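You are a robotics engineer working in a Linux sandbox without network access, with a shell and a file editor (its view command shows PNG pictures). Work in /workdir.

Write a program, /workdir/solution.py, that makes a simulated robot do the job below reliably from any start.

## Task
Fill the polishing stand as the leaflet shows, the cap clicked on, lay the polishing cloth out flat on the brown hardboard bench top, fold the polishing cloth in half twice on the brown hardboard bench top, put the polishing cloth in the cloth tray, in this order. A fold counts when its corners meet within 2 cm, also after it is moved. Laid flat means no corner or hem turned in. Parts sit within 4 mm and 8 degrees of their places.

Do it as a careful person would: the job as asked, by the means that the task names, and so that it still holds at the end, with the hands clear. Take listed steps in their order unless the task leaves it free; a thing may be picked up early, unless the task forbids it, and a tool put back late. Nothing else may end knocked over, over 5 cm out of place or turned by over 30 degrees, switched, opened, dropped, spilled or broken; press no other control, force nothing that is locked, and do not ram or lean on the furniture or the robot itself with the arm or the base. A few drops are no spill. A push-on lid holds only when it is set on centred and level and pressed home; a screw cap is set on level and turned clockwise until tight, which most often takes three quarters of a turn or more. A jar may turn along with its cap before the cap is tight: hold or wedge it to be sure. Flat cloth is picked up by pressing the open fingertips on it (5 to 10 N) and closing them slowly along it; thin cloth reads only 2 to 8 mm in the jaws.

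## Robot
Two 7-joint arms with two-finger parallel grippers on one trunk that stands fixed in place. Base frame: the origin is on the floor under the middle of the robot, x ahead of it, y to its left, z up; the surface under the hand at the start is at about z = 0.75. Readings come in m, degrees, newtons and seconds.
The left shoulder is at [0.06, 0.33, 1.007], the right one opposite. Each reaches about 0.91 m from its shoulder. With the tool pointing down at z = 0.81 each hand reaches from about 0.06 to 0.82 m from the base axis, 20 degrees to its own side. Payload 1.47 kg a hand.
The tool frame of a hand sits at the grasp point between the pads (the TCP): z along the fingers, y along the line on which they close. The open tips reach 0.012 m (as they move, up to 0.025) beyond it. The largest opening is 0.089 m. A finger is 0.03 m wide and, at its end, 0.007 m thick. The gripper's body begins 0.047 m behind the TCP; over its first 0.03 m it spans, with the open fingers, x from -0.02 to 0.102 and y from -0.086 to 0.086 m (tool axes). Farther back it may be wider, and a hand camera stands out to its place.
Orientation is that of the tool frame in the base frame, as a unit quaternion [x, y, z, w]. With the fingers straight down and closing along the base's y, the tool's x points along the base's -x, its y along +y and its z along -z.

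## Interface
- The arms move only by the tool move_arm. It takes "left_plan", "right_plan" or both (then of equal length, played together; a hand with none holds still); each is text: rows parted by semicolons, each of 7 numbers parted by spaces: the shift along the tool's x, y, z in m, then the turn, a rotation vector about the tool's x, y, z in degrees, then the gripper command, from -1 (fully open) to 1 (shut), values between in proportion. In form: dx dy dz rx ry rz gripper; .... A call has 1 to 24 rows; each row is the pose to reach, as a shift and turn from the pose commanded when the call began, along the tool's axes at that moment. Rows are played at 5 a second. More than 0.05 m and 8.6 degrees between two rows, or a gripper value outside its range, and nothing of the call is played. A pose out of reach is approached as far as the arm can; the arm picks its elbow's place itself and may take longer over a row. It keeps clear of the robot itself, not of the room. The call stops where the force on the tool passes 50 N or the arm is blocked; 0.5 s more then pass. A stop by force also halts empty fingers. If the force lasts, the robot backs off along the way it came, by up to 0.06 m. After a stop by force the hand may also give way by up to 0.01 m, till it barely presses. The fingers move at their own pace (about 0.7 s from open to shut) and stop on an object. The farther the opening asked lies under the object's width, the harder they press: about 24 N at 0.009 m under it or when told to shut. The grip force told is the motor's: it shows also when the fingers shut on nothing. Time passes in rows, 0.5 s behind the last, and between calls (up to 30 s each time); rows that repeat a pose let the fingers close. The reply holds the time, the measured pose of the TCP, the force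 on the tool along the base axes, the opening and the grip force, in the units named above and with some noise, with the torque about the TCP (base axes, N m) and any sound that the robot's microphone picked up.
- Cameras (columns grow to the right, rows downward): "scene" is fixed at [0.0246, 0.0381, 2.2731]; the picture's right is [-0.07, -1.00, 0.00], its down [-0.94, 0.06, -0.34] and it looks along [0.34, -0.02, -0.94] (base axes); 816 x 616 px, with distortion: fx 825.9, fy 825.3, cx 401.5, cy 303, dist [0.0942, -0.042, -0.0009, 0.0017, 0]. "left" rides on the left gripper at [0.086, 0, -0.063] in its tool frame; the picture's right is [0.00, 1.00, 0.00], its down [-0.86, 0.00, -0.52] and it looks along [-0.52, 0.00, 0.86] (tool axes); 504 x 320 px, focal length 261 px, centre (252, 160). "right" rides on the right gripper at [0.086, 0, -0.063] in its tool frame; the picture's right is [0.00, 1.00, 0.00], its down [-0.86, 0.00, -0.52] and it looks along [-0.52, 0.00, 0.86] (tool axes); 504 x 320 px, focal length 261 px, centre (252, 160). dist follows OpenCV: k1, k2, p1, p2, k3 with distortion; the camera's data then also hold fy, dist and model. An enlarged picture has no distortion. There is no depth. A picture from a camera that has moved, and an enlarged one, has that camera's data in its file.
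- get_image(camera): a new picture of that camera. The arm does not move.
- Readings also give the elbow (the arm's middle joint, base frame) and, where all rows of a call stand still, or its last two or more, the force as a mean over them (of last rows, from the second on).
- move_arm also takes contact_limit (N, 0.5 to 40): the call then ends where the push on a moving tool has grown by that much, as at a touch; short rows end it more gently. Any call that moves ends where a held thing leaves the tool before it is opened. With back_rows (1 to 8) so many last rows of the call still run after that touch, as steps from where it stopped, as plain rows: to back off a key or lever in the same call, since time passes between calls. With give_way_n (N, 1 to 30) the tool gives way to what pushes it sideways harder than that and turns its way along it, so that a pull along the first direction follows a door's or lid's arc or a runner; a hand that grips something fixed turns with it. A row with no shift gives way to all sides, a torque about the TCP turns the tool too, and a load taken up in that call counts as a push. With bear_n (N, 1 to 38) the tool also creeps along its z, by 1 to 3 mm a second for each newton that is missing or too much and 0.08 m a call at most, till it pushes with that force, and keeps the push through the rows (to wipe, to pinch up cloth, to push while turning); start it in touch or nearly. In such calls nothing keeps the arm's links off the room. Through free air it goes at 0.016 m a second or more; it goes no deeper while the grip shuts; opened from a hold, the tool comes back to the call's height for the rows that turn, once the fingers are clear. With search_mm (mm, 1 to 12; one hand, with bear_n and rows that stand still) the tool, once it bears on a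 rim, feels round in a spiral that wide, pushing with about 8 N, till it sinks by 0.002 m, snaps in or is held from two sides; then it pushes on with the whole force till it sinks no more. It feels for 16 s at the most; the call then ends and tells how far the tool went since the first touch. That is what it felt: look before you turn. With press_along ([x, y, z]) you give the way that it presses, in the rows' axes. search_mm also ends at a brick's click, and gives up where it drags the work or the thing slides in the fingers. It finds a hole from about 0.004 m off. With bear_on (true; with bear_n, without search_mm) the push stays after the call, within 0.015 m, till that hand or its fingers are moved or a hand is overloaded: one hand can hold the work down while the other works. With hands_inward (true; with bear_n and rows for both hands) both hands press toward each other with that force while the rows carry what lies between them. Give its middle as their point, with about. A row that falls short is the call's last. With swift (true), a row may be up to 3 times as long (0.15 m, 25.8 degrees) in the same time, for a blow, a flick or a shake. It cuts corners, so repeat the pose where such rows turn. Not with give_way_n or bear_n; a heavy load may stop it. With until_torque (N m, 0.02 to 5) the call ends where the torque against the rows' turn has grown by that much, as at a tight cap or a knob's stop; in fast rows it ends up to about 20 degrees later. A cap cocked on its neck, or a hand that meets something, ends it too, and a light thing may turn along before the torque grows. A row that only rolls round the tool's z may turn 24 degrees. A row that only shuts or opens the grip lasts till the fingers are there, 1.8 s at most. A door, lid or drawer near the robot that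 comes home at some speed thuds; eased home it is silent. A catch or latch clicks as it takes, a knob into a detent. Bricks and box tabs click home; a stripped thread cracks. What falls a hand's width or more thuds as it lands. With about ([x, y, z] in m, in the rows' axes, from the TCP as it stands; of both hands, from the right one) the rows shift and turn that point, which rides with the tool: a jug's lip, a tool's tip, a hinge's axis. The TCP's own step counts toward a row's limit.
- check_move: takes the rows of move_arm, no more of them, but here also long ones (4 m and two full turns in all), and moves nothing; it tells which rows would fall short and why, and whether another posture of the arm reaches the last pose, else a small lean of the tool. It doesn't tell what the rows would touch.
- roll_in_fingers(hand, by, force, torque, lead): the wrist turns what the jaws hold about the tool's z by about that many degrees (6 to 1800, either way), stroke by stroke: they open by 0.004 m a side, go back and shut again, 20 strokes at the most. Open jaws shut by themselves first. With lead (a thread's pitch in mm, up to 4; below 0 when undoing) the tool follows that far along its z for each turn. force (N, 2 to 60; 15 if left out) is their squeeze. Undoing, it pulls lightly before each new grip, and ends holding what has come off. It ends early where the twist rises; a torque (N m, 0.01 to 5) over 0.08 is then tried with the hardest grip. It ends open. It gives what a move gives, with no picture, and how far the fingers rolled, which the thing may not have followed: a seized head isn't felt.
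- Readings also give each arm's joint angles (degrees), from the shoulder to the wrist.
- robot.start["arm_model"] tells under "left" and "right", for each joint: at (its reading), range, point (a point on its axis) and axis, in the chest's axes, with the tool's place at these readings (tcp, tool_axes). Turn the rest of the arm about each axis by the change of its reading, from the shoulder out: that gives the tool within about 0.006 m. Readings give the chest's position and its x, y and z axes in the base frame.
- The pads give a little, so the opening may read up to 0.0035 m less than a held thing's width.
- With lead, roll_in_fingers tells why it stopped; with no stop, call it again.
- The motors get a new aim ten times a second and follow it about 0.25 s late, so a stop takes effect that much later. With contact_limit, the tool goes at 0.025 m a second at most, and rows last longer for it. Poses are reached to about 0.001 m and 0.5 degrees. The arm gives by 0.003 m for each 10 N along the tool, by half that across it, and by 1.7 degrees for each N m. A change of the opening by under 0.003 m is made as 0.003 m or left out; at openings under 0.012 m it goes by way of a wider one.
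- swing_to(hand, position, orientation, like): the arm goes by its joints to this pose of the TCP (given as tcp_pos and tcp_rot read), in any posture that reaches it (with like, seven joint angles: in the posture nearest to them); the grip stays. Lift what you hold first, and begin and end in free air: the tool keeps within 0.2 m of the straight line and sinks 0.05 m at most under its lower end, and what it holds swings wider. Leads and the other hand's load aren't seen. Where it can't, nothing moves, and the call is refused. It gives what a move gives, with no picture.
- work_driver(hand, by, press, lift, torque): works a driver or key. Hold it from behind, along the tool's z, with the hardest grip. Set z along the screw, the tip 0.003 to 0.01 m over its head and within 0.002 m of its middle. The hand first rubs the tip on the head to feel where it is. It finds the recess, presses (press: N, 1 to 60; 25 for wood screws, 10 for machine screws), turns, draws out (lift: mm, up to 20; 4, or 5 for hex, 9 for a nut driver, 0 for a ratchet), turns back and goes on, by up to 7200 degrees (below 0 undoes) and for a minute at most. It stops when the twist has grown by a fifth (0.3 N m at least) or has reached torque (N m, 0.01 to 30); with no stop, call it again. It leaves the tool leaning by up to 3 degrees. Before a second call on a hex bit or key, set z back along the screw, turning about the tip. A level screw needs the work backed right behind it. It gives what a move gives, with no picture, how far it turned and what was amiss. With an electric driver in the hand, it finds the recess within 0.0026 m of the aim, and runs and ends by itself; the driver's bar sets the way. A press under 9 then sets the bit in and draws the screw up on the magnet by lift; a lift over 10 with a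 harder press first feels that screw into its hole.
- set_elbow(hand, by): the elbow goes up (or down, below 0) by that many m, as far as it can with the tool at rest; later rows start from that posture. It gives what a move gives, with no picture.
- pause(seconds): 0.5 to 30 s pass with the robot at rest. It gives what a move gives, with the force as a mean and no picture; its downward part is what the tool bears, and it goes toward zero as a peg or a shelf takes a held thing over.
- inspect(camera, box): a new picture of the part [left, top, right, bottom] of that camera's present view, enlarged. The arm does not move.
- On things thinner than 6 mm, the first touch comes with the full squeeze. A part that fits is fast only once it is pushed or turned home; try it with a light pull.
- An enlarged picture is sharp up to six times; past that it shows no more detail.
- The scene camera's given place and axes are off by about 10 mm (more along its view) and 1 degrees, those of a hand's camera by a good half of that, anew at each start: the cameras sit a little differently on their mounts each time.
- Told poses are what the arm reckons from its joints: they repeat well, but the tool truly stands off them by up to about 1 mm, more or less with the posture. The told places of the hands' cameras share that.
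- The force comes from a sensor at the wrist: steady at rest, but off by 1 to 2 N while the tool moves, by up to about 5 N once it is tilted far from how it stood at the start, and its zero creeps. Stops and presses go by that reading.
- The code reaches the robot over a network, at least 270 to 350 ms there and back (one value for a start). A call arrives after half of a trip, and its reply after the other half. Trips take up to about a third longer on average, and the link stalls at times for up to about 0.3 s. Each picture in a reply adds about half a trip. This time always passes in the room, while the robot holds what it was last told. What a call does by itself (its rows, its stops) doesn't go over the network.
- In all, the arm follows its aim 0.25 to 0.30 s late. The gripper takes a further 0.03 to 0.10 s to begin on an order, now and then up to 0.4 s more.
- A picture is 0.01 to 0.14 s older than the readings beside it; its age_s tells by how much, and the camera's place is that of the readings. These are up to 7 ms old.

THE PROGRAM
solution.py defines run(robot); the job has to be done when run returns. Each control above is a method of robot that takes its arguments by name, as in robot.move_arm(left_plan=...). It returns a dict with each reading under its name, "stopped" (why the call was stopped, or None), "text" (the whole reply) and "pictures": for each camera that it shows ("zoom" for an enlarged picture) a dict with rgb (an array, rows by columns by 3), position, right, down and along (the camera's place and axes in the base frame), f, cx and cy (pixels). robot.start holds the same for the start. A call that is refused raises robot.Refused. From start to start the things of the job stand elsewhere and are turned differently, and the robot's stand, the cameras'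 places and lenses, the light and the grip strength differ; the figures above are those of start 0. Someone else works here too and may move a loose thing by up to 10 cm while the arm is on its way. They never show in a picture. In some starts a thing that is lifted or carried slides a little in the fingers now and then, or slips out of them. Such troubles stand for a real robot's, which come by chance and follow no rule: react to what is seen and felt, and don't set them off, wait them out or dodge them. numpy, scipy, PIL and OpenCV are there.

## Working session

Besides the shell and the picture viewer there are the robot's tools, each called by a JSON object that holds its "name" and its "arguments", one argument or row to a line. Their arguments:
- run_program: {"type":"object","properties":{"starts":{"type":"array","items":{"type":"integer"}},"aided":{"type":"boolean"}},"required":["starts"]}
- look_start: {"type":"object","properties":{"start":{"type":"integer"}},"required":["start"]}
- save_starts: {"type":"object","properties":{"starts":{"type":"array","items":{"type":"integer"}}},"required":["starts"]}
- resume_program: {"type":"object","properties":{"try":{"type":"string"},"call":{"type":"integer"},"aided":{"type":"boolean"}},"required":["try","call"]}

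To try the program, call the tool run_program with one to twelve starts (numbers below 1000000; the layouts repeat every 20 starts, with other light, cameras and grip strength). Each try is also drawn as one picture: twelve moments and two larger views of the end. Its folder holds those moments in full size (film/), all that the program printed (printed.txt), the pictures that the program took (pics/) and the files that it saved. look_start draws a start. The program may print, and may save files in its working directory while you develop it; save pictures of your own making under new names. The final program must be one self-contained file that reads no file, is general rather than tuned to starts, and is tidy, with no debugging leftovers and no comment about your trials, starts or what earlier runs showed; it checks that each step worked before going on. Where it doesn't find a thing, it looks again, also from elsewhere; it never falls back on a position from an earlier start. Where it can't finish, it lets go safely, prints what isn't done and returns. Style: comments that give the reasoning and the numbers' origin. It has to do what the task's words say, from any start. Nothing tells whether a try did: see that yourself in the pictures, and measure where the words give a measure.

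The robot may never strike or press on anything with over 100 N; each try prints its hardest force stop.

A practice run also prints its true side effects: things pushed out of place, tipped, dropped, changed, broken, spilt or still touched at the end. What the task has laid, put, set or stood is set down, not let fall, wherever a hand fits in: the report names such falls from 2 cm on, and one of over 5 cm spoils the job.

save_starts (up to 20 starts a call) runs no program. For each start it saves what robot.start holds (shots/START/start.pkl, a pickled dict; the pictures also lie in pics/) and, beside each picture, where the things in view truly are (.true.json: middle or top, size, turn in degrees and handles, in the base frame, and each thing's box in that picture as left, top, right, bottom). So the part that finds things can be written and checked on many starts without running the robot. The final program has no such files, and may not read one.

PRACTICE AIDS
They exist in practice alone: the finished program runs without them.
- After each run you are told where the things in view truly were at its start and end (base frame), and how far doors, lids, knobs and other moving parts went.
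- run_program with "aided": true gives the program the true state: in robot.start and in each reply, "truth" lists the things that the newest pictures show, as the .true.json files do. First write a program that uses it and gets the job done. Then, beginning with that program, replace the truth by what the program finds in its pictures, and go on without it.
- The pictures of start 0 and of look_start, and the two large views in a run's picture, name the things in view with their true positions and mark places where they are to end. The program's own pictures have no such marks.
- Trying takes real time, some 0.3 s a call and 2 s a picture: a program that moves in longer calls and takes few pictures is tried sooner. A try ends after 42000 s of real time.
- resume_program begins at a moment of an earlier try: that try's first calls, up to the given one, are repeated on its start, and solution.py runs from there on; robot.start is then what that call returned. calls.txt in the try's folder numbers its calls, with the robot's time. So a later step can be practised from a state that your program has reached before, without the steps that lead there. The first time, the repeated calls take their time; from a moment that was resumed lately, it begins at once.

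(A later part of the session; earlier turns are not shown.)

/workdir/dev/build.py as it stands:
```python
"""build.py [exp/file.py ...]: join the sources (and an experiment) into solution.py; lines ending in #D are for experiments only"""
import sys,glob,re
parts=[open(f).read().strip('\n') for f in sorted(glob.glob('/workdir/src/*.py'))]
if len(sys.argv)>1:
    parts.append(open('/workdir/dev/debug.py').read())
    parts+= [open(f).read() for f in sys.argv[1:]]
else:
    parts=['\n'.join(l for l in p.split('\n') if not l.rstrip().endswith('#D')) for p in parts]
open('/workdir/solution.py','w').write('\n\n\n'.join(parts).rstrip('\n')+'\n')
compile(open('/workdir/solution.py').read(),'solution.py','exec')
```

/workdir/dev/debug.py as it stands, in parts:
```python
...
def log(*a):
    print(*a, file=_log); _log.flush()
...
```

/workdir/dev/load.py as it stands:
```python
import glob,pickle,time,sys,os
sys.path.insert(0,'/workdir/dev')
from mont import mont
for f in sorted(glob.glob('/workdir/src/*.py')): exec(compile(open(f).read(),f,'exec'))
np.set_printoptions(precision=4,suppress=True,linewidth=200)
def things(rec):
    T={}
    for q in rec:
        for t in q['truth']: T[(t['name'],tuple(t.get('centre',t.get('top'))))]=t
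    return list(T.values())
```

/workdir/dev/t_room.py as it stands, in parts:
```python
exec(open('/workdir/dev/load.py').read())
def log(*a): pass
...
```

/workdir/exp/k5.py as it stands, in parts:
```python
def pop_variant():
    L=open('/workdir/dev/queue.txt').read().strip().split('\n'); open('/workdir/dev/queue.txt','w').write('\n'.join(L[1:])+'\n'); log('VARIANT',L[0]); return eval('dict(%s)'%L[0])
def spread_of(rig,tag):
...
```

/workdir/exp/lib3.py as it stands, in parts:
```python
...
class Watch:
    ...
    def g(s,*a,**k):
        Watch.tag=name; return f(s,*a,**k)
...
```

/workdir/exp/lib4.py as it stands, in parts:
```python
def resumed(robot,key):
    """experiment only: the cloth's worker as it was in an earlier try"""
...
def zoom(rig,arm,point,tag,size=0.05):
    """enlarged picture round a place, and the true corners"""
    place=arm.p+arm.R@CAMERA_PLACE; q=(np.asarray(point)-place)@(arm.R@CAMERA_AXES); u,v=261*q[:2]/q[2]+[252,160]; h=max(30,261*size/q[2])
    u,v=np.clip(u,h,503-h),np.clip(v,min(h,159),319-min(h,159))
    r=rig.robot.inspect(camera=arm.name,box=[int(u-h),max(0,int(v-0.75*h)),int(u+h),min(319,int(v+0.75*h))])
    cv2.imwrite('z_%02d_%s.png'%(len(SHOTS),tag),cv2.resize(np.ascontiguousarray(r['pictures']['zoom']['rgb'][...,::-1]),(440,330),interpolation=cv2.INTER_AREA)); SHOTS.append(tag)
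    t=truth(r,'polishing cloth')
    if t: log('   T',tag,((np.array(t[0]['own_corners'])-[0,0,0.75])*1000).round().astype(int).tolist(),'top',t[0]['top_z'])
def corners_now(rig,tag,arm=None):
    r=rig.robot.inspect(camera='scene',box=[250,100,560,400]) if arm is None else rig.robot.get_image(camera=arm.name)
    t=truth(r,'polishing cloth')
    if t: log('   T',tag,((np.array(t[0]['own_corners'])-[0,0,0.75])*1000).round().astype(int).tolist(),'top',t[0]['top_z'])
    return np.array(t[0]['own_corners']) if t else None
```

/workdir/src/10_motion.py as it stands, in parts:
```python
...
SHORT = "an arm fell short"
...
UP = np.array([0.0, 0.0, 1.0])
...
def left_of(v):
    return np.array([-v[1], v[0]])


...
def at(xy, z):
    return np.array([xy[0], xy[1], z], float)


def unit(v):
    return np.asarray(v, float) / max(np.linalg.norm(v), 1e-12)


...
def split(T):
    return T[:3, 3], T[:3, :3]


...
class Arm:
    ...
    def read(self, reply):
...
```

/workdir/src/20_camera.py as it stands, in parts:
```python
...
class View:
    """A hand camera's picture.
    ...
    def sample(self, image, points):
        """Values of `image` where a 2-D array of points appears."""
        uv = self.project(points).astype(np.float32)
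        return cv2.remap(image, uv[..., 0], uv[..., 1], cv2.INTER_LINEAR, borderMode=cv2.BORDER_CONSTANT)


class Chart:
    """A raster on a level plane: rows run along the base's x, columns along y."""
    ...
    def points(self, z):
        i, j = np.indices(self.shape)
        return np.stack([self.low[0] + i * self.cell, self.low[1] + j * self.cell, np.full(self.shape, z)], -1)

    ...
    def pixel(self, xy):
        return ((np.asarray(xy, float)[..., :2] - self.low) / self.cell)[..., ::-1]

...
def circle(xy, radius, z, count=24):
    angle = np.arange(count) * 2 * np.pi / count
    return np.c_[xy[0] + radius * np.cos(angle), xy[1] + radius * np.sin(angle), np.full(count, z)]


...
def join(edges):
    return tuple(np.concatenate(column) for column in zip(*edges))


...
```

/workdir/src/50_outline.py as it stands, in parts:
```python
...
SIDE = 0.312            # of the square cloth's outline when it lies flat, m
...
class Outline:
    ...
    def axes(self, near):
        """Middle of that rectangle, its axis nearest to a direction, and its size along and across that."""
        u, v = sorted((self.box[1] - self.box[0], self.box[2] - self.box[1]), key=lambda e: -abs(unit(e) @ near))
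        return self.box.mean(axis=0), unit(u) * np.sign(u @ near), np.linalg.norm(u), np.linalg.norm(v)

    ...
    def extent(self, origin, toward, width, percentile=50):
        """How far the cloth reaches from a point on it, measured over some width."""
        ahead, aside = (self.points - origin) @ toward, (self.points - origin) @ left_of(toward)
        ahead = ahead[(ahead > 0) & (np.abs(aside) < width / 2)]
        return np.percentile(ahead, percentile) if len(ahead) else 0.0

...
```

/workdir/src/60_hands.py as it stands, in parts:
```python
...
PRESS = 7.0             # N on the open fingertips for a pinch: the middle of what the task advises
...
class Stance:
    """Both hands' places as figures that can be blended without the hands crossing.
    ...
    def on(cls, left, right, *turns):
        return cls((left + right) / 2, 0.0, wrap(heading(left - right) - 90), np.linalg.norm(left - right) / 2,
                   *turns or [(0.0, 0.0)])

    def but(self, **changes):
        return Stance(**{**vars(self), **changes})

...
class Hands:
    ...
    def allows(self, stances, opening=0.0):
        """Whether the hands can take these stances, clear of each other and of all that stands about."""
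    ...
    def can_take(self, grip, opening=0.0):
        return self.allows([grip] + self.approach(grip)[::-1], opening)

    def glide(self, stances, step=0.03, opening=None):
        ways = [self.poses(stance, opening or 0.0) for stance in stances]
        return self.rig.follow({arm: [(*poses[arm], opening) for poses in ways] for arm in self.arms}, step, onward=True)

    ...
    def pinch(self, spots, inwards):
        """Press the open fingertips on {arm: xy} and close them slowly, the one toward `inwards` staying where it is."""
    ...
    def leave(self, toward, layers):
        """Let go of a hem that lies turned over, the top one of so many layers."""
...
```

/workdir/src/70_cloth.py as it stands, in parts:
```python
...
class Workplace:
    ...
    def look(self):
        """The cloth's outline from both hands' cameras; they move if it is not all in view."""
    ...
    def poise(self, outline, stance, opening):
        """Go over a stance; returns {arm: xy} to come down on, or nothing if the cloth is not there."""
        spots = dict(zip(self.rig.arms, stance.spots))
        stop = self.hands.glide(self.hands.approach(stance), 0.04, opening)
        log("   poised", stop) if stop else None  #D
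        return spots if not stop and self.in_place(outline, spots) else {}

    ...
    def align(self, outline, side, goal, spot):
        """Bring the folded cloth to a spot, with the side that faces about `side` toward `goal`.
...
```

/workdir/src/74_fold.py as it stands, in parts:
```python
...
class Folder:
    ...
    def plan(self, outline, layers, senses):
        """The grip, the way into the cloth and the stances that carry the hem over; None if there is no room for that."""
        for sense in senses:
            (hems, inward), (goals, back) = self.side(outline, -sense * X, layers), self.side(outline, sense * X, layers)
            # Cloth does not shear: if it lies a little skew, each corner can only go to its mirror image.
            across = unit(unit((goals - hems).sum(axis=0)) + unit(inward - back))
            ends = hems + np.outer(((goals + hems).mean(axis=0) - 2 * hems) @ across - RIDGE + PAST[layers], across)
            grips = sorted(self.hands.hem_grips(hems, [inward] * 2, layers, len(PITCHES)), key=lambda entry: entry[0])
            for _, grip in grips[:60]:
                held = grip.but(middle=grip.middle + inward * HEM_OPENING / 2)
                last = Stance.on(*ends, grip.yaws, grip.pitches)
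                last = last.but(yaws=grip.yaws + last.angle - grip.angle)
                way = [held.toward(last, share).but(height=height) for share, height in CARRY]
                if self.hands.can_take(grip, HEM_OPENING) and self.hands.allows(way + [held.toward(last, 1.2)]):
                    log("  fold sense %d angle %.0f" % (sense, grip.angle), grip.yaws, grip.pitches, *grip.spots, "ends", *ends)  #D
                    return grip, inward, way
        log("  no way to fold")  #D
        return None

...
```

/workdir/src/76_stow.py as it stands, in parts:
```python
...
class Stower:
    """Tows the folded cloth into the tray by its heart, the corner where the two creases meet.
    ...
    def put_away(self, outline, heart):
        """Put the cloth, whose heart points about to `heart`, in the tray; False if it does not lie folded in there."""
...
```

```bash
cd /workdir && cat > dev/cl.sh <<'EOF'
# compact cloth log: dev/cl.sh run start...
r=$1; shift
for s in "$@"; do echo; echo "=== $s"; sed -n '/FILLED/,$p' /workdir/runs/${r}_start$s/log.txt | grep -E "FILLED|^LOOK|GAPS (fold|stow)|DONE|Error|Late$|Trouble|^end|tow ends|no way|STOP.*force" | sed -E 's/ t=[0-9]+ n=[0-9]+ r=[0-9]+//; s/whole True //; s/flaws.*//; s/diag [0-9 ]+//; s/sides [0-9 ]+//; s/half.*\[/[/; s/flat False//; s/area //; s/ +GAPS [a-z]+//; s/LOOK //; s/^spread ([0-9.]{4}).*/s\1/; s/^(swivel|again) ([0-9.]{4}).*/\1/; s/no way to /NO /; s/ +/ /g' | tr '\n' '|'; done; echo
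EOF
chmod +x dev/cl.sh; dev/cl.sh 061 107 108 109 110 111 112; grep -h "FILLED" runs/061_*/log.txt | tr '\n' ' '; grep -l Traceback runs/061_*/log.txt
```

```text
=== 107
FILLED t=713 r=20|heap 0.255 box 270 133 wav 52 |s0.78|s1.01|s1.01|fold 0.504 box 159 320 wav 6 | [ 8. 43. 271. 276. 311. 316.]|swivel| NO fold|again| NO fold|again| NO fold|again| NO fold|again|again|s0.51|s0.55|s0.88|s0.98|brush 0.985 box 314 320 wav 13 |s1.02|brush 1.025 box 319 321 wav 5 flat True |fold 0.516 box 161 325 wav 5 | [ 18. 19. 308. 308. 311. 311.]|swivel| NO fold|again| NO fold|again| NO fold|again| NO fold|again|again|s0.51|s0.53|s0.58|s0.92|s1.01|brush 1.017 box 323 321 wav 33 |s0.99|brush 1.014 box 321 323 wav 32 |s0.96|s0.99|brush 1.000 box 319 323 wav 13 |s0.90|s0.86|s1.01|s0.98|s0.99|s0.98|brush 0.995 box 320 321 wav 7 |pull 1.000 box 320 320 wav 7 |fold 0.506 box 161 321 wav 6 | [ 14. 42. 270. 280. 306. 316.]|swivel|swivel|swivel|swivel| NO fold|again|swivel|swivel|swivel|swivel| NO fold|again|swivel|swivel|swivel| job.do_cloth(kits[0]); log('DONE')|<run_path>.Late|end 2 2230.9 cpu 122 real 75|
=== 108
FILLED t=566 r=15|heap 0.179 box 216 137 wav 49 | STOP call 277 stopped in row 7 (left hand): the force on the tool passed its limit at 60 N (the readings are from after the |s0.38| STOP call 280 stopped in row 4 (right hand): the force on the tool passed its limit at 60 N (the readings are from after the|s0.37|s0.37| NO spread| REFUSED swing_to it found no way there; nothing moved| STOP call 307 stopped in row 5 (right hand): the force on the tool passed its limit at 59 N (the readings are from after the|swivel|s0.59|s0.92|s1.00|brush 1.010 box 319 319 wav 21 |brush 1.009 box 318 318 wav 22 |s1.01|brush 1.017 box 320 320 wav 10 |s0.95|s0.89|s0.88|s0.79|s0.82|s0.97| NO spread|swivel|s1.02|brush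 1.021 box 320 319 wav 10 flat True | NO fold|swivel|again|brush 1.031 box 320 320 wav 9 flat True | NO fold|swivel|fold 0.499 box 162 321 wav 12 | [ 14. 34. 278. 291. 298. 311.]|swivel|fold 0.464 box 303 161 wav 24 | [ 21. 30. 259. 277. 280. 299.]|again|s0.50| NO spread|swivel|s0.37|s0.60|s1.01|fold 0.505 box 163 320 wav 11 | [ 5. 39. 289. 291. 300. 302.]|swivel| NO fold|again|fold 0.460 box 294 161 wav 16 | [ 13. 38. 257. 268. 269. 279.]|again|s0.49|s0.89|s1.01|brush 1.032 box 321 321 wav 9 flat True |fold 0.508 box 160 322 wav 7 | [ 60. 66. 290. 297. 308. 313.]|swivel| NO fold|again| NO fold|again| NO fold|again| NO fold|again|again|s0.43| job.do_cloth(kits[0]); log('DONE')|<run_path>.Late|end 1 2114.1 cpu 155 real 77|
=== 109
FILLED t=510 r=14|heap 0.255 box 260 157 wav 48 |s0.43|s0.46|s0.40|s0.30|s0.41|s0.48|s0.73|s0.88|s0.87|s0.99|s1.01|s1.00|pull 1.011 box 321 317 wav 8 flat True | NO fold|swivel|fold 0.521 box 165 325 wav 5 | [ 21. 21. 306. 308. 314. 314.]|swivel| NO fold|again| NO fold|again| NO fold|again| NO fold|again|again|s0.52|s0.57|s0.50|s0.44|s0.40|s0.33|s0.34|s0.29|gather 0.280 box 300 130 wav 22 |s0.49|gather 0.213 box 268 117 wav 22 |s0.55|s0.59| NO spread|swivel| job.do_cloth(kits[0]); log('DONE')|<run_path>.Late|end 1 1755.9 cpu 125 real 76|
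=== 110
FILLED t=459 r=11|heap 0.244 box 254 134 wav 18 |s0.88|s0.87|s1.01|fold 0.498 box 162 321 wav 8 | [ 20. 116. 300. 300. 308. 311.]|swivel|fold 0.445 box 299 162 wav 16 | [ 34. 114. 248. 248. 258. 266.]|again|s0.49|s0.82|s1.00|s1.02|fold 0.506 box 162 321 wav 5 | [ 47. 72. 303. 308. 311. 318.]|swivel|fold 0.455 box 307 159 wav 40 | [ 65. 80. 255. 261. 295. 305.]|again|s0.50|s0.53|s0.42|s0.50|s0.70|s0.77|s0.67|s0.49|s0.43|s0.71|s0.86|s1.01|fold 0.513 box 160 321 wav 8 | [ 5. 15. 305. 308. 313. 316.]|swivel|fold 0.258 box 163 163 wav 6 | [12. 33. 34. 39. 43. 47.]|swivel|stow 0.251 box 176 172 wav 21 | [19. 25. 30. 30. 32. 41.]|DONE|end 4 1700.4 cpu 99 real 69|
=== 111
FILLED t=477 r=12|heap 0.279 box 226 187 wav 74 |s0.57|s0.99|s0.89|s0.98|brush 0.987 box 319 320 wav 7 |pull 0.995 box 321 319 wav 10 |pull 0.994 box 318 320 wav 9 |s1.00|brush 1.006 box 319 318 wav 6 |pull 1.008 box 320 319 wav 6 |fold 0.508 box 162 324 wav 6 | [ 71. 76. 307. 311. 315. 320.]|swivel|fold 0.472 box 321 158 wav 31 | [ 71. 83. 272. 278. 308. 320.]|fold 0.464 box 315 157 wav 23 | [ 70. 74. 268. 274. 298. 308.]|swivel|fold 0.441 box 299 164 wav 33 | [ 71. 90. 243. 250. 292. 304.]|again|s0.42|s0.63|s1.01|pull 1.016 box 321 318 wav 5 flat True |fold 0.511 box 161 324 wav 4 | [ 69. 77. 308. 311. 314. 321.]|swivel|fold 0.478 box 314 162 wav 29 | [ 69. 76. 271. 274. 299. 311.]|fold 0.258 box 169 165 wav 28 | [26. 29. 61. 74. 75. 89.]|swivel|stow 0.244 box 166 181 wav 29 | [ 28. 36. 53. 73. 81. 103.]|again|gather 0.247 box 169 178 wav 27 |gather 0.307 box 322 161 wav 31 |s0.29|s0.48|s0.49|s0.68|s0.73|s0.83|s1.01|brush 1.018 box 322 321 wav 24 |s0.96|brush 0.947 box 311 320 wav 11 |brush 0.948 box 313 320 wav 15 |s1.02|fold 0.456 box 150 323 wav 8 | [ 11. 29. 263. 271. 292. 301.]|again|s0.50| job.do_cloth(kits[0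]); log('DONE')|<run_path>.Late|end 1 1882.3 cpu 83 real 75|
=== 112
FILLED t=466 r=12|heap 0.261 box 280 131 wav 29 |s0.49|s0.99|s1.01|fold 0.509 box 161 322 wav 3 | [ 5. 10. 305. 306. 309. 310.]|swivel|fold 0.266 box 166 171 wav 19 | [ 4. 13. 20. 23. 30. 33.]|swivel|stow 0.242 box 165 160 wav 8 | [ 5. 9. 18. 19. 22. 24.]|DONE|end 4 779.1 cpu 43 real 25|
FILLED t=758 r=19 FILLED t=1469 r=34 FILLED t=613 r=15 FILLED t=409 r=10 FILLED t=466 r=14 FILLED t=473 r=12 FILLED t=713 r=20 FILLED t=566 r=15 FILLED t=510 r=14 FILLED t=459 r=11 FILLED t=477 r=12 FILLED t=466 r=12 runs/061_start103/log.txt
runs/061_start106/log.txt
runs/061_start107/log.txt
runs/061_start108/log.txt
runs/061_start109/log.txt
runs/061_start111/log.txt
```

```bash
cd /workdir && ls runs/061_start110/ | head -70 | tr '\n' ' '; cat dev/mont.py; cat > dev/hem.py <<'EOF'
"""montage of the enlarged views kept by w2.hems: hem.py out cols files"""
import sys,pickle
exec(open('/workdir/dev/load.py').read())
out,cols=sys.argv[1],int(sys.argv[2]); ims=[]
for f in sys.argv[3:]:
    d=pickle.load(open(f,'rb')); e=d['views'][0]; v=View(e['pic'],e['mount'],0.089,e['bench'])
    m=d['box'].mean(0); ch=Chart(m-0.185,m+0.185,0.001); pts=ch.points(d['z']+0.004)
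    im=v.sample(v.rgb,pts)[...,::-1].copy()
    for q in d['C']: cv2.circle(im,tuple(ch.pixel(q[:2]).round().astype(int).tolist()),2,(255,0,0),-1)
    im=np.ascontiguousarray(im[::-1,::-1]); cv2.putText(im,f.split('start')[1].replace('.pkl','').replace('/hem',''),(2,12),0,0.45,(255,255,255),1)
    cv2.putText(im,' '.join('%.0f'%(1000*q[2]-750) for q in d['C']),(2,364),0,0.45,(255,255,255),1); ims.append(cv2.resize(im,(370,370)))
while len(ims)%cols: ims.append(np.zeros_like(ims[0]))
cv2.imwrite(out,np.vstack([np.hstack(ims[i:i+cols]) for i in range(0,len(ims),cols)]))
EOF
ls runs/061_*/hem_*fold.pkl | wc -l; ls runs/061_*/hem_*fold.pkl | sed 's/runs.061_start//' | tr '\n' ' '
```

```text
calls.txt film film.png hem_05_fold.pkl hem_06_swivel.pkl hem_07_fold.pkl hem_13_fold.pkl hem_14_swivel.pkl hem_15_fold.pkl hem_29_fold.pkl hem_30_swivel.pkl hem_31_fold.pkl hem_32_swivel.pkl log.txt pics printed.txt rec.pkl solution.py top_01_heap.png top_02_spread.png top_03_spread.png top_04_spread.png top_05_fold.png top_06_swivel.png top_07_fold.png top_08_again.png top_09_spread.png top_10_spread.png top_11_spread.png top_12_spread.png top_13_fold.png top_14_swivel.png top_15_fold.png top_16_again.png top_17_spread.png top_18_spread.png top_19_spread.png top_20_spread.png top_21_spread.png top_22_spread.png top_23_spread.png top_24_spread.png top_25_spread.png top_26_spread.png top_27_spread.png top_28_spread.png top_29_fold.png top_30_swivel.png top_31_fold.png top_32_swivel.png top_33_stow.png import sys, cv2, numpy as np
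def mont(files, out, cols=2, scale=1.0, labels=None):
    ims=[cv2.imread(f) if isinstance(f,str) else f for f in files]
    ims=[cv2.resize(i,None,fx=scale,fy=scale,interpolation=cv2.INTER_AREA if scale<1 else cv2.INTER_CUBIC) if scale!=1 else i.copy() for i in ims]
    h=max(i.shape[0] for i in ims); w=max(i.shape[1] for i in ims)
    rows=(len(ims)+cols-1)//cols
    M=np.zeros((rows*h,cols*w,3),np.uint8)
    for k,i in enumerate(ims):
        if labels: cv2.putText(i,str(labels[k]),(5,18),0,0.55,(0,0,0),3); cv2.putText(i,str(labels[k]),(5,18),0,0.55,(0,255,255),1)
        M[k//cols*h:k//cols*h+i.shape[0],k%cols*w:k%cols*w+i.shape[1]]=i
    cv2.imwrite(out,M)
if __name__=='__main__':
    import os
    fs=sys.argv[4:]
    mont(fs,sys.argv[1],int(sys.argv[2]),float(sys.argv[3]),[os.path.basename(f)[:-4] for f in fs])
39
100/hem_05_fold.pkl 100/hem_07_fold.pkl 100/hem_08_fold.pkl 101/hem_16_fold.pkl 101/hem_18_fold.pkl 103/hem_10_fold.pkl 104/hem_04_fold.pkl 104/hem_06_fold.pkl 105/hem_09_fold.pkl 105/hem_11_fold.pkl 106/hem_11_fold.pkl 106/hem_13_fold.pkl 106/hem_31_fold.pkl 106/hem_34_fold.pkl 107/hem_05_fold.pkl 107/hem_19_fold.pkl 107/hem_45_fold.pkl 108/hem_26_fold.pkl 108/hem_28_fold.pkl 108/hem_35_fold.pkl 108/hem_38_fold.pkl 108/hem_44_fold.pkl 109/hem_16_fold.pkl 110/hem_05_fold.pkl 110/hem_07_fold.pkl 110/hem_13_fold.pkl 110/hem_15_fold.pkl 110/hem_29_fold.pkl 110/hem_31_fold.pkl 111/hem_12_fold.pkl 111/hem_14_fold.pkl 111/hem_15_fold.pkl 111/hem_17_fold.pkl 111/hem_23_fold.pkl 111/hem_25_fold.pkl 111/hem_26_fold.pkl 111/hem_44_fold.pkl 112/hem_05_fold.pkl 112/hem_07_fold.pkl 
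```

```bash
cd /workdir/runs && python3 ../dev/hem.py ../v/m.png 5 061_start100/hem_05_fold.pkl 061_start101/hem_16_fold.pkl 061_start103/hem_10_fold.pkl 061_start104/hem_04_fold.pkl 061_start105/hem_09_fold.pkl 061_start106/hem_11_fold.pkl 061_start106/hem_31_fold.pkl 061_start107/hem_05_fold.pkl 061_start107/hem_19_fold.pkl 061_start107/hem_45_fold.pkl 061_start108/hem_26_fold.pkl 061_start108/hem_35_fold.pkl 061_start108/hem_44_fold.pkl 061_start109/hem_16_fold.pkl 061_start110/hem_05_fold.pkl 061_start110/hem_13_fold.pkl 061_start110/hem_29_fold.pkl 061_start111/hem_12_fold.pkl 061_start111/hem_23_fold.pkl 061_start112/hem_05_fold.pkl; cd ..; for s in 100 101 103 104 105 106 107 108 109 110 111 112; do echo "== $s $(grep '^site' runs/061_start$s/log.txt)"; grep -A8 "fold sense" runs/061_start$s/log.txt | grep -E "fold sense|pinch|carried|GAPS" | sed -E 's/\[0\.[0-9. -]+\]//g; s/half.*\[/[/; s/ +/ /g; s/ends//; s/GAPS fold//; s/pinch//; s/ w / /g; s/None//; s/fold sense/\n/' | tr -d '\n' | sed 's/ \(-\?1\) angle/\n \1 a/g' | cut -c1-150; echo; done
```

```text
== 100 site [0.5398 0.0026] [ 0.04 -0.01] -0.028984715595529238
 
 1 a -1 [-91.2283 88.7717] [ 0.4055 -0.1467]  [ 0.6628 -0.1463]  l 2.1 r 2.1 carried  0.0021 0.0021  [ 2. 9. 305. 306. 307. 308.] 
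 1 a -1 [ 89.0604 -90.9396] [ 0.3626 -0.094 ]  [ 0.6176 -0.0946]  l 3.6 r 8.4  l 2.1  l 2.1 
 1 a -7 [ 83.5173 -96.4827] [ 0.3744 -0.0962]  [ 0.6311 -0.0996]  l 13.2 r 8.4 carried  0.0132 0.0084  [ 2. 13. 15. 16. 29. 31.]

== 101 site [0.5096 0.0238] [0.01 0.01] -0.15029795289305647
 
 1 a 0 [-89.8177 90.1823] [ 0.3766 -0.124 ]  [ 0.6269 -0.1248]  l 2.4 r 2.0 carried  0.0024 0.002  [ 9. 16. 293. 298. 298. 303.] 
 1 a 0 [ 89.4479 -90.5521] [ 0.3315 -0.0764]  [ 0.5843 -0.0704]  l 7.6 r 8.0 carried  0.008 0.008  [10. 11. 14. 16. 20. 22.]

== 103 site [0.435  0.1138] [-0.01  0.01] -0.32284388635641353
 
 1 a 5 [-84.5156 95.4844] [-18. 0.] [ 0.299 -0.0132]    l 2.0 r 2.0 carried  0.002 0.002  [ 10. 17. 297. 303. 308. 313.]

== 104 site [0.5615 0.0687] [0.02  0.005] -0.07641995953449601
 
 1 a -1 [-91.4557 88.5443] [ 0.4242 -0.0787]  [ 0.6778 -0.0826]  l 6.0 r 2.4 carried  0.0024 0.0024  [ 5. 9. 306. 309. 310. 313.] 
 1 a -2 [ 91.0585 -88.9415] [ 0.3805 -0.032 ]  [ 0.6411 -0.0301]  l 5.1 r 8.1 carried  0.0057 0.0081  [ 4. 7. 13. 16. 17. 19.]

== 105 site [0.4966 0.0411] [0.   0.03] -0.33488166614435344
 
 1 a -1 [-90.9043 89.0957] [ 0.3594 -0.1125]  [ 0.6109 -0.114 ]  l 9.2 r 2.4 carried  0.0024 0.0024  [ 9. 13. 305. 310. 310. 315.] 
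 1 a -5 [ 87.1784 -92.8216] [ 0.3164 -0.0527]  [ 0.5851 -0.0507]  l 8.0 r 2.4 carried  0.0076 0.0024  [ 9. 18. 19. 20. 26. 30.]

== 106 site [0.5254 0.2279] [-0.02  0.02] -0.4837791204111952
 
 1 a 0 [-89.0018 90.9982]    l 2.4 r 2.4 carried  0.0024 0.0019 
 1 a -3 [ 87.7395 -92.2605]    l 3.2 r 6.7  l 7.6 carried  0.0016 0.0019 
 1 a 5 [-85.0589 94.9411]    l 2.4 r 12.7 carried  0.0024 0.0032 
 1 a -6 [ 86.3806 -93.6194]    l 7.6 r 2.7 carried  0.0035 0.0027

== 107 site [0.4538 0.194 ] [ 0.02  -0.015] -0.12967748343195756
 
 1 a 1 [-89.3 90.7]    l 4.3 r 2.4 carried  0.0019 0.0024  [ 8. 43. 271. 276. 311. 316.] 
 1 a -1 [-91.1843 88.8157]    l 1.6 r 6.5 carried  0.0016 0.0024  [ 18. 19. 308. 308. 311. 311.] 
 1 a 5 [-84.2971 95.7029]    l 1.6 r 2.4 carried  0.0019 0.0024  [ 14. 42. 270. 280. 306. 316.]

== 108 site [0.5223 0.2298] [-0.02  0.02] -0.5080044109478914
 
 1 a -0 [-89.7868 90.2132]    l 2.4 r 6.8 carried  0.0024 0.004 
 1 a -1 [ 88.5133 -91.4867] [ 0. -3.]    l 3.6 r 2.0  l 2.8  l 2.4 
 1 a -1 [-91.3326 88.6674]    l 4.8 r 3.2 carried  0.0032 0.0028 
 -1 a 0 [ 93.4547 -86.5453] [ 0. -12.]    l 6.4 r 0.0  r 0.0  r 0.0 
 1 a -1 [-90.7189 89.2811]    l 2.4 r 12.4 carried  0.0024 0.0116

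== 109 site [0.4973 0.2025] [0.    0.045] -0.9372624236225523
 
 1 a -1 [-90.9946 89.0054] [-3. 0.]    l 2.0 r 2.3 carried  0.002 0.0023  [ 21. 21. 306. 308. 314. 314.]

== 110 site [ 0.5541 -0.0084] [ 0.01 -0.02] -0.041070429304299716
 
 1 a -2 [-91.8179 88.1821] [ 0.4098 -0.1527]  [ 0.6507 -0.1682]  l 2.6 r 8.0 carried  0.0026 0.0019  [ 20. 116. 300. 300. 308. 311.] 
 1 a -11 [ 78.659 -101.341] [ 0.374 -0.0746]  [ 0.6264 -0.105 ]  l 3.8 r 4.8  l 3.5  l 3.2 
 1 a -4 [-93.3959 86.6041] [ 0.3955 -0.1283]  [ 0.6452 -0.1447]  l 2.6 r 2.9 carried  0.0026 0.0026  [ 47. 72. 303. 308. 311. 318.] 
 1 a -5 [ 85.0159 -94.9841] [ 0.3701 -0.1026]  [ 0.6312 -0.1095]  l 1.9 r 6.7  l 0.0  l 0.0 
 1 a 1 [-88.6806 91.3194] [ 0.4193 -0.152 ]  [ 0.6644 -0.152 ]  l 2.6 r 2.9 carried  0.0026 0.0029  [ 5. 15. 305. 308. 313. 316.] 
 1 a -4 [ 86.8221 -93.1779] [ 0.3735 -0.1045]  [ 0.6328 -0.1104]  l 2.9 r 2.9  l 2.9  l 7.7 carried  0.0026 0.0029

== 111 site [0.5403 0.0144] [-0.01 -0.  ] -0.11246005635445738
 
 1 a -1 [-90.9841 89.0159] [ 0.4002 -0.1353]  [ 0.6561 -0.1317]  l 4.9 r 2.1 carried  0.0024 0.0021  [ 71. 76. 307. 311. 315. 320.] 
 1 a -5 [ 85.6292 -94.3708] [ 0.3667 -0.0816]  [ 0.6292 -0.0867]  l 2.4 r 2.1  l 0.0  l 0.0 
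 1 a -18 [ 74.6257 -105.3743] [ 0.3826 -0.0825]  [ 0.6412 -0.1056]  l 3.2 r 3.5  l 1.8  l 0.0 
 1 a -10 [ 83.7594 -96.2406] [ 0.3774 -0.076 ]  [ 0.6384 -0.0814]  l 2.4 r 3.2  l 0.0  l 0.0 
 1 a -1 [-90.7735 89.2265] [ 0.4002 -0.1288]  [ 0.651 -0.1316]  l 2.4 r 2.1 carried  0.0024 0.0021  [ 69. 77. 308. 311. 314. 321.] 
 1 a -3 [ 87.2356 -92.7644] [ 0.3698 -0.0855]  [ 0.6272 -0.0893]  l 1.8 r 7.7  l 2.1  l 2.1 
 1 a -18 [ 75.0794 -104.9206] [ 0.3785 -0.0731]  [ 0.6361 -0.0939]  l 4.6 r 11.5 carried  0.0046 0.0049  [26. 29. 61. 74. 75. 89.] 
 1 a -1 [-91.3951 88.6049] [ 0.3991 -0.1257]  [ 0.6545 -0.1287]  l 8.0 r 2.4 carried  0.0021 0.0021  [ 11. 29. 263. 271. 292. 301.]

== 112 site [0.5078 0.1056] [ 0.01  -0.005] -0.05482009503773032
 
 1 a -0 [-90.2844 89.7156] [ 0.3748 -0.0391]  [ 0.6226 -0.0396]  l 2.4 r 2.4 carried  0.0024 0.0024  [ 5. 10. 305. 306. 309. 310.] 
 1 a -3 [ 90.5783 -89.4217]    l 4.5 r 2.1 carried  0.0048 0.0021  [ 4. 13. 20. 23. 30. 33.]
```

View /workdir/v/m.png

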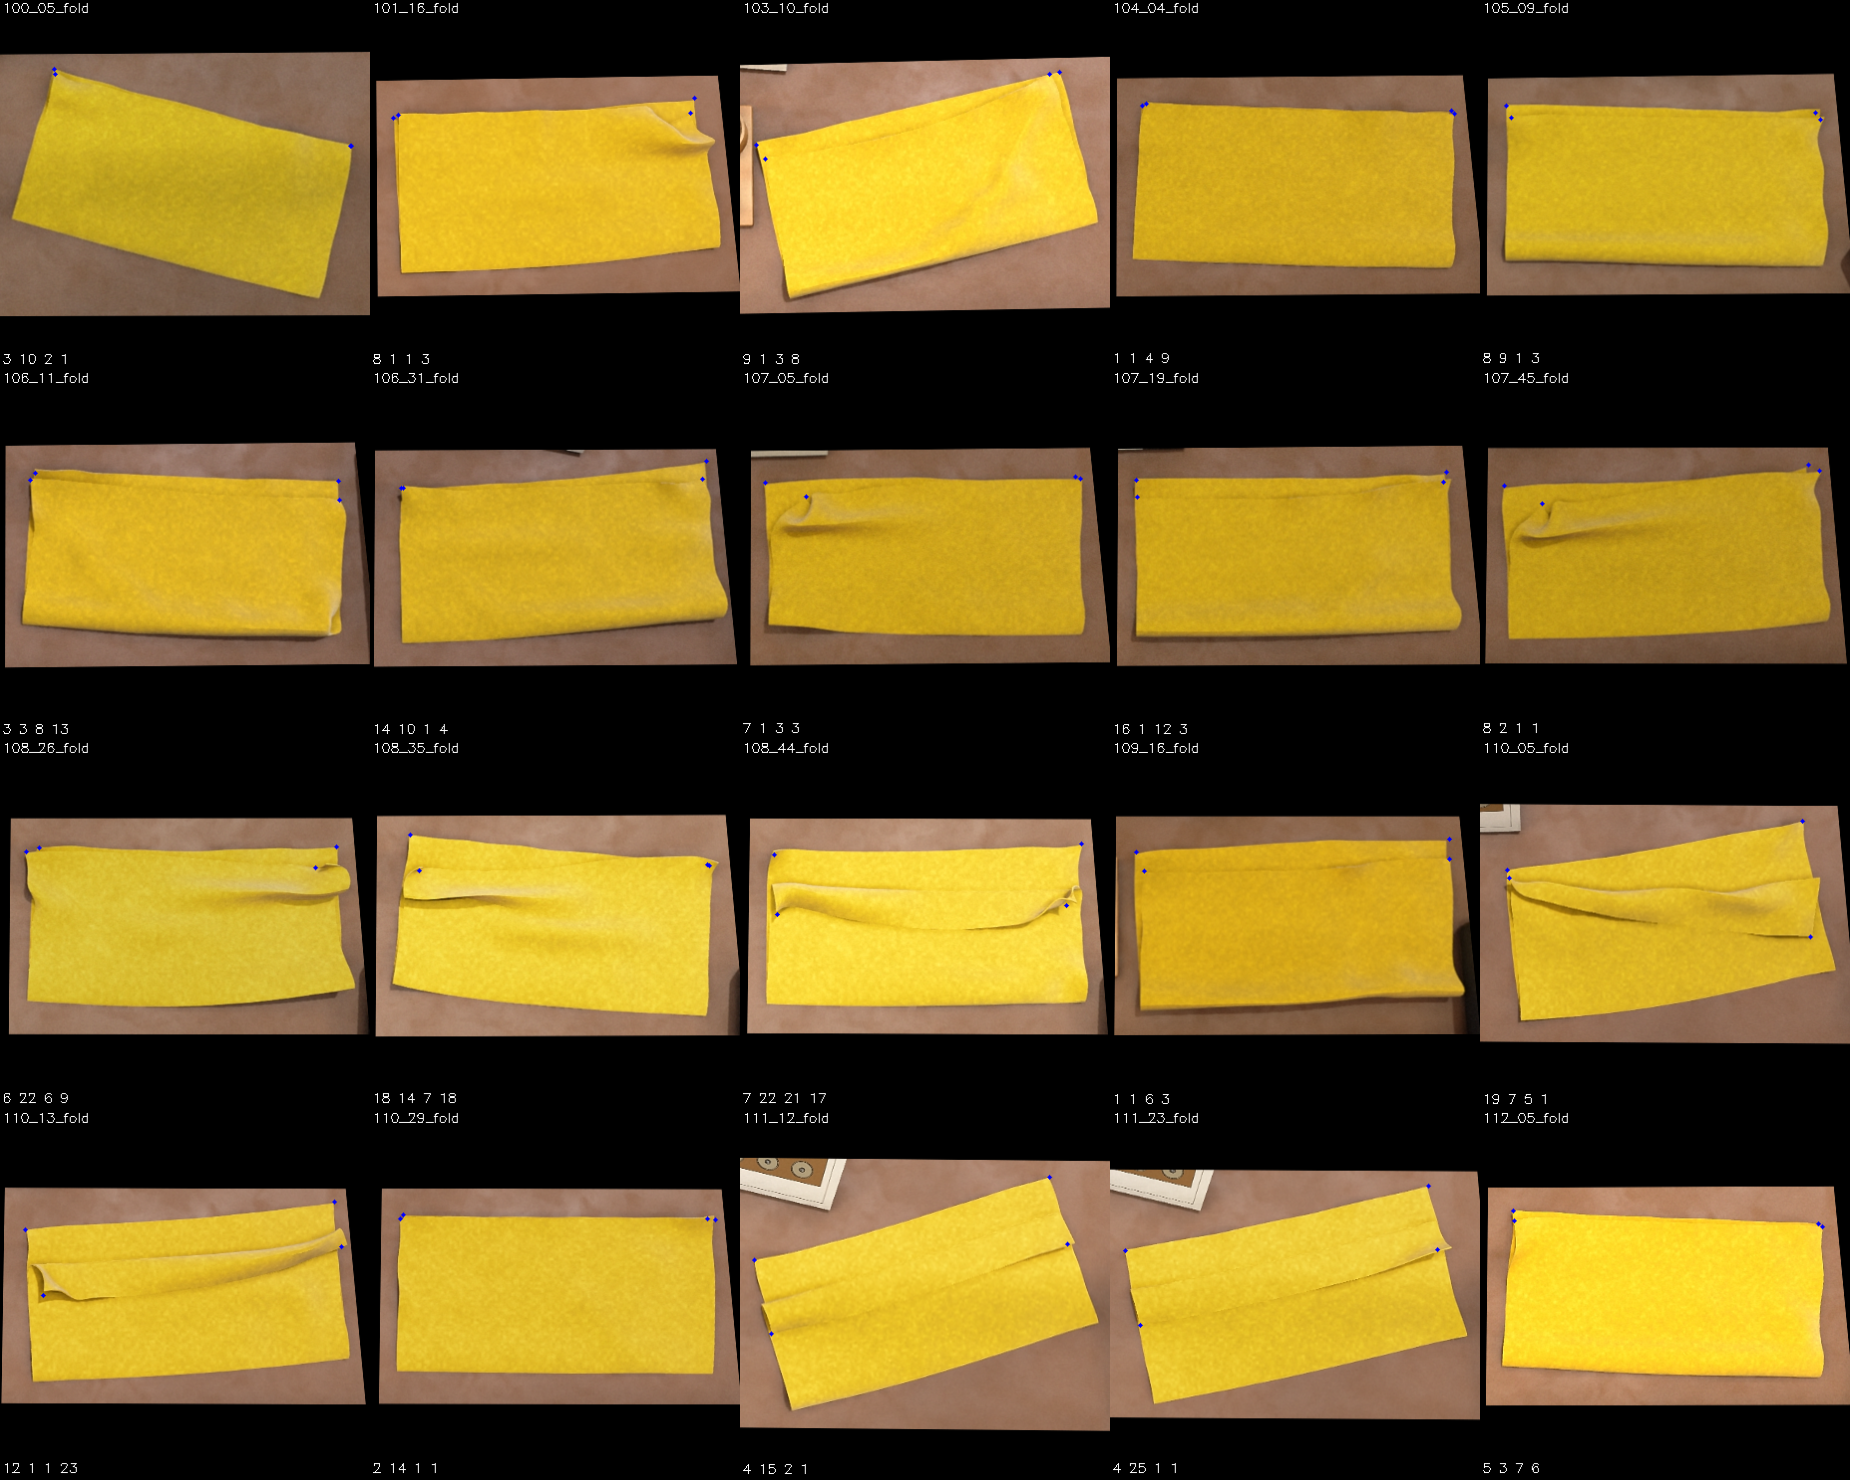

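```bash
cd /workdir && head -c 600 runs/061_start111/calls.txt; echo; grep -n -B1 -A7 "fold sense" runs/061_start111/log.txt | head -12 | cut -c1-200; for s in 100 101 103 104 105 106 107 108 109 110 111 112; do echo "$s: $(grep -A1 -E '^LOOK.* area (1\.0[0-9]|0\.99)' runs/061_start$s/log.txt | grep TRUE | sed -E 's/.*top ([0-9]+) sides (.*) diag ([0-9]+) ([0-9]+).*/\2,\3 \4/' | tail -4 | tr '\n' '|')"; done; grep -h -m1 -B1 "fold sense" runs/061_start*/log.txt | grep -c TRUE; for s in 104 110 111 112; do grep -B2 -m1 "fold sense" runs/061_start$s/log.txt | head -1 | cut -c1-40; done
```

```text
1 3.8 s swing_to
2 7.0 s swing_to
3 8.4 s move_arm
4 8.7 s get_image
5 11.3 s move_arm
6 11.6 s get_image
7 15.4 s move_arm
8 15.7 s get_image
9 18.3 s move_arm
10 18.6 s get_image
11 21.3 s move_arm
12 21.6 s get_image
13 25.4 s move_arm
14 25.6 s get_image
15 28.2 s move_arm
16 28.5 s get_image
17 33.8 s move_arm
18 34.0 s get_image
19 38.5 s move_arm
20 38.8 s get_image
21 43.2 s move_arm
22 43.5 s get_image
23 58.2 s move_arm
24 58.5 s get_image
25 60.2 s move_arm
26 62.3 s move_arm
27 62.6 s get_image
28 65.6 s move_arm
29 67.8 s move_arm
30 68.1 s get_image
31 72.8 s move_arm
32 73.1 s g
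270-  TRUE open 0.99 top 11 sides 314 315 308 302 diag 438 438 at [[-149, 158, 1], [-154, -156, 7], [161, -151, 2], [153, 157, 1]]
271:  fold sense 1 angle -1 [-90.9841  89.0159] [0. 0.] [0.4044 0.1629] [ 0.4002 -0.1353] ends [0.6448 0.1663] [ 0.6561 -0.1317]
272-   differs 0.01 0.00
273-   landed l h 0.7 F 10 r h 1.1 F 10
274-   pinch l w 4.9 r w 2.1
275-   carried None 0.0024 0.0021
276-LOOK fold t=812 n=364 r=24 area 0.508 sides 324 155 311 156 diag 351 355 box 162 324 wav 6 whole True flat False flaws 0.9 1.1 1.8 1.1
277-  TRUE open 0.51 top 15 sides 311 71 307 76 diag 320 315 at [[-39, 153, 4], [51, -144, 15], [118, -126, 2], [35, 170, 1]]
278-  GAPS fold half True quarter False [ 71.  76. 307. 311. 315. 320.]
--
283-  GAPS swivel half True quarter False [ 71.  76. 306. 308. 313. 318.]
284:  fold sense 1 angle -5 [ 85.6292 -94.3708] [0. 0.] [0.3772 0.0494] [ 0.3667 -0.0816] ends [0.6249 0.0447] [ 0.6292 -0.0867]
100: 310 307 308 315,445 432|
101: 314 306 311 312,441 438|
103: 316 312 304 305,441 433|
104: 311 314 312 311,442 441|
105: 300 307 315 301,444 420|307 314 315 301,444 430|305 312 313 313,448 431|
106: 297 309 314 312,446 425|304 310 302 303,440 421|309 304 294 306,441 416|310 307 309 313,448 427|
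107: 286 286 315 308,444 398|279 265 302 301,433 375|305 309 307 298,437 424|306 309 306 303,440 425|
108: 312 304 305 306,441 427|308 307 309 305,441 428|311 312 304 300,445 423|312 313 312 310,447 435|
109: 296 289 311 312,441 410|312 302 303 312,441 427|313 310 306 312,441 436|316 304 301 311,439 432|
110: 304 302 312 315,444 427|307 306 271 273,432 383|314 315 310 305,437 443|308 310 305 304,443 423|
111: 310 311 314 314,444 439|293 292 300 307,440 402|294 293 300 307,440 403|302 314 306 309,439 432|
112: 296 292 313 315,441 418|307 309 309 305,442 428|
10
LOOK spread t=522 n=242 r=15 area 1.026 
LOOK spread t=612 n=273 r=17 area 1.017 
LOOK pull t=781 n=350 r=23 area 1.008 si
LOOK spread t=604 n=276 r=18 area 1.012 
```

```bash
cd /workdir; cat dev/state.py; ls dev/state; ls -la runs/061_start110/rec.pkl; sed -n 268,276p runs/061_start110/calls.txt; cat src/35_bench.py
```

```text
"""state.py run starts...: what a resumed cloth experiment needs, from that run's records"""
exec(open('/workdir/dev/load.py').read())
log=lambda *a:None
run=sys.argv[1]
for n in sys.argv[2:]:
    d='/workdir/runs/%s_start%s/'%(run,n); rec=pickle.load(open(d+'rec.pkl','rb')); txt=open(d+'log.txt').read().split('\n')
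    nums=lambda l:[float(x) for x in re.findall(r'-?\d+\.\d*(?:e-?\d+)?',l)]
    last=lambda k:nums([l for l in txt if l.startswith(k)][-1])
    st=last('stand'); tr=last('tray ['); z=last('calibrate')[6]
    arm=lambda a:[q for q in rec if q['arm']==a]
    mount={a:arm(a)[-1]['mount'] for a in('left','right')}; col={a:arm(a)[-1]['bench'] for a in('left','right')}
    V=lambda a,k:[View(q['pic'],mount[a],q['w'],col[a]) for q in arm(a)[:k]]
    b=Bench(); b.z=z; stand=Thing(STAND,frame(st[:3],turn(UP,st[3]))); L=V('left',10); b.add(L); b.find_leaflet(L,stand); b.add(V('right',6))
    clocks={int(l.split()[0]):float(l.split()[1]) for l in open(d+'calls.txt') if l[0].isdigit()}
    pickle.dump(dict(mount=mount,col=col,z=z,stand=stand.T,tray=frame(at(tr[:2],z),turn(UP,tr[2])),site=np.array(last('site')[:2]),bench={k:v for k,v in vars(b).items() if k!='chart'},clocks=clocks),open('/workdir/dev/state/%s_%s.pkl'%(run,n),'wb'))
011_0.pkl
011_1.pkl
011_13.pkl
011_15.pkl
011_18.pkl
011_2.pkl
011_4.pkl
011_6.pkl
011_7.pkl
011_8.pkl
011_9.pkl
018_2.pkl
-rw-r--r-- 1 agent agent 87111562 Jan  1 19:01 runs/061_start110/rec.pkl
268 599.6 s move_arm
269 603.5 s move_arm
270 607.4 s swing_to
271 612.1 s move_arm
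272 612.5 s get_image
273 613.1 s get_image
274 618.4 s move_arm
275 618.7 s get_image
276 621.2 s move_arm
# ----------------------------------------------------------------------------
# The bench
# ----------------------------------------------------------------------------

BENCH_HEIGHT = 0.75     # "about", says the description; calibration refines it
LEAFLET_HEIGHT = 0.27


def largest_patch(mask):
    count, labels, stats, _ = cv2.connectedComponentsWithStats(mask)
    return (labels == 1 + stats[1:, cv2.CC_STAT_AREA].argmax()).astype(np.uint8) if count > 1 else mask


def opened(mask, cells):
    return cv2.morphologyEx(mask.astype(np.uint8), cv2.MORPH_OPEN, np.ones((cells, cells), np.uint8))


class Bench:
    """The bench top's height and outline, and the leaflet that stands on it."""

    def __init__(self):
        self.z = BENCH_HEIGHT
        self.chart = Chart([0.12, -0.7], [1.0, 0.95], 0.002)
        self.seen = np.zeros(self.chart.shape, np.uint8)
        self.top, self.inland = self.seen, None
        self.behind = np.zeros_like(self.seen)
        self.leaflet = np.zeros((0, 3))

    def add(self, views):
        """Widen the known top by what these views show of it; the top is convex."""
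        self.seen = self.seen | largest_patch(opened(votes(views, "bench", self.chart, self.z) > 0.6, 9))
        if not self.seen.any():
            raise Trouble("the bench was not found")
        self.top = cv2.fillConvexPoly(np.zeros_like(self.seen), cv2.convexHull(cv2.findNonZero(self.seen)), 1)
        self.inland = cv2.distanceTransform(np.pad(self.top, 1), cv2.DIST_L2, 5)[1:-1, 1:-1] * self.chart.cell

    def margin(self, xy):
        """How far the outermost of these places is from the bench's edge."""
        return self.chart.lookup(self.inland, np.reshape(xy, (-1, 2))).min()

    @property
    def clear(self):
        """The part of the top on which things may lie: all but the leaflet's place."""
        return self.top * (1 - self.behind)

    def find_leaflet(self, views, stand):
        """All views agree on the leaflet's white only along its foot, whence it leans back 1 in 2."""
        beyond = self.chart.points(0)[..., 0] > stand.T[0, 3] + 0.06
        white = largest_patch(opened((votes(views, "white", self.chart, self.z) > 0.6) * self.top * beyond, 5))
        # Failing that, all behind the stand is kept out of.
        foot = stand.T[:2, 3] + np.array([[0.08, -0.3], [0.08, 0.26]])
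        if white.any():
            hull = self.chart.place(cv2.approxPolyDP(cv2.convexHull(cv2.findNonZero(white)), 3, True)[:, 0])
            edges = [np.array(sorted(edge, key=lambda xy: xy[1])) for edge in zip(hull, np.roll(hull, 1, axis=0))]
            edges = [edge for edge in edges if 0.35 < edge[1, 1] - edge[0, 1] < 0.46]
            foot = min(edges, key=lambda edge: edge[:, 0].sum(), default=foot)
        along = unit(foot[1] - foot[0])
        ends, back = foot + np.outer([-0.015, 0.015], along), -left_of(along)
        log("leaflet", foot.ravel())  #D
        self.leaflet = np.array([at(xy + back * height / 2, self.z + height) for xy in np.linspace(*ends, 45)
                                 for height in np.arange(0, LEAFLET_HEIGHT, 0.01)])
        area = self.chart.pixel(np.r_[ends - 0.004 * back, ends[::-1] + back]).round().astype(np.int32)
        self.behind = cv2.fillConvexPoly(np.zeros_like(self.seen), area, 1)
```

```bash
cd /workdir && python3 dev/state.py 061 110 111 104 112 106 && cat > exp/m1.py <<'EOF'
def pop_variant():
    L=open('/workdir/dev/queue.txt').read().strip().split('\n'); open('/workdir/dev/queue.txt','w').write('\n'.join(L[1:])+'\n'); log('VARIANT',L[0]); return eval('dict(%s)'%L[0])
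_watch=watch
def watch(s,o):
    tag=Watch.tag; _watch(s,o)
    if Watch.C is not None and o.share<0.7: log('   G',tag,np.round(1000*np.sort(spatial.distance.pdist(Watch.C))),((Watch.C-at(o.middle,0.75))*1000).round().astype(int).tolist())
    return o
def both(rig,tag,size=0.09):
    for a in rig.arms: zoom(rig,a,a.tip-0.01*UP,tag+a.name[0],size)
def drape(c,o,layers,g):
    hands,rig=c.hands,c.rig; sense=g('sense',1); k=str(layers)
    m,ahead,_,_=o.axes(sense*X); side=left_of(ahead)*sense
    spots=[]
    for h,inset in zip((1,-1),g('inset'+k,(0.015,0.015))):
        ends=[max(o.quad,key=lambda xy:(xy-m)@(s*ahead+h*side)) for s in(1,-1)]; mid=np.mean(ends,axis=0)+g('shift'+k,0)*ahead
        inside=mid-h*0.03*side; spots.append(inside+h*side*(o.extent(inside,h*side,0.06,50)-inset))
    grip=Stance.on(*spots); opening=g('opening'+k,0.05)
    yaws=grip.angle+np.array((90,-90) if layers==2 else (-90,90)); grip=grip.but(yaws=yaws)
    length=SIDE/2-opening/2; lean=g('lean',0)
    last=grip.but(middle=c.site+sense*(SIDE/4-opening/2)*X,angle=0,yaws=yaws-grip.angle,half=grip.half+g('taut',0.001))
    rolls=lean*sense*np.sign(last.yaws)*np.array([1,1])
    way=[grip.but(height=0.05),grip.but(height=length+0.02)]+[last.but(middle=last.middle-sense*far*X,height=h,rolls=rolls*r) for far,h,r in g('lay',[(length+0.04,length+0.02,0),(length+0.005,length-0.01,0),(0.04,0.04,1),(0,0.004*layers+0.004,1)])]
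    log('  drape',grip.angle,'take',hands.can_take(grip,opening),'way',hands.allows(way))
    Watch.tag='drape'+k
    sp=c.poise(o,grip,opening); global PRESS; PRESS=g('press'+k,7)
    hands.pinch(sp,dict.fromkeys(sp,np.zeros(2)))
    if g('spy'): both(rig,'pinch',0.06)
    hands.glide(way[:2],0.015); log('   lifted',*[a.width for a in rig.arms]); corners_now(rig,'hang',rig.left)
    if g('spy'): both(rig,'hang',0.15)
    hands.glide(way[2:],0.015)
    if g('spy'): both(rig,'down',0.06)
    hands.leave(sense*X,2*layers)
    return c.look()
def run(robot):
    import traceback
    try:
        v=pop_variant(); g=v.get; globals().update(g('set',{}))
        c=resumed(robot,g('key','061_110')); o=c.look()
        for op in g('ops'):
            if op=='one': o=drape(c,o,1,g)
            if op=='turn': o,crease=c.align(o,g('sense',1)*X,g('goal',-1)*Y,c.site)
            if op=='two': o=drape(c,o,2,g)
            if op=='stow':
                heart=-unit(Watch.C.mean(axis=0)[:2]-o.middle); log('PUT',Stower(c).put_away(o,heart))
    except Exception: log(traceback.format_exc())
EOF
python3 dev/build.py exp/lib3.py exp/lib4.py exp/m1.py && cat > dev/queue.txt <<'EOF'
ops=['one','turn','two'],spy=1
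EOF
cat > dev/g.sh <<'EOF'
for r in "$@"; do cut -c1-190 /workdir/runs/${r}_*/log.txt | grep -E "VARIANT|   G|pinch l|lifted|drape|hang|Trace|Error|beyond|line|SHORT|PUT" | sed -E 's/ t=[0-9]+ n=[0-9]+//; s/whole.*//'; done
EOF
```

```text
(no output)
```

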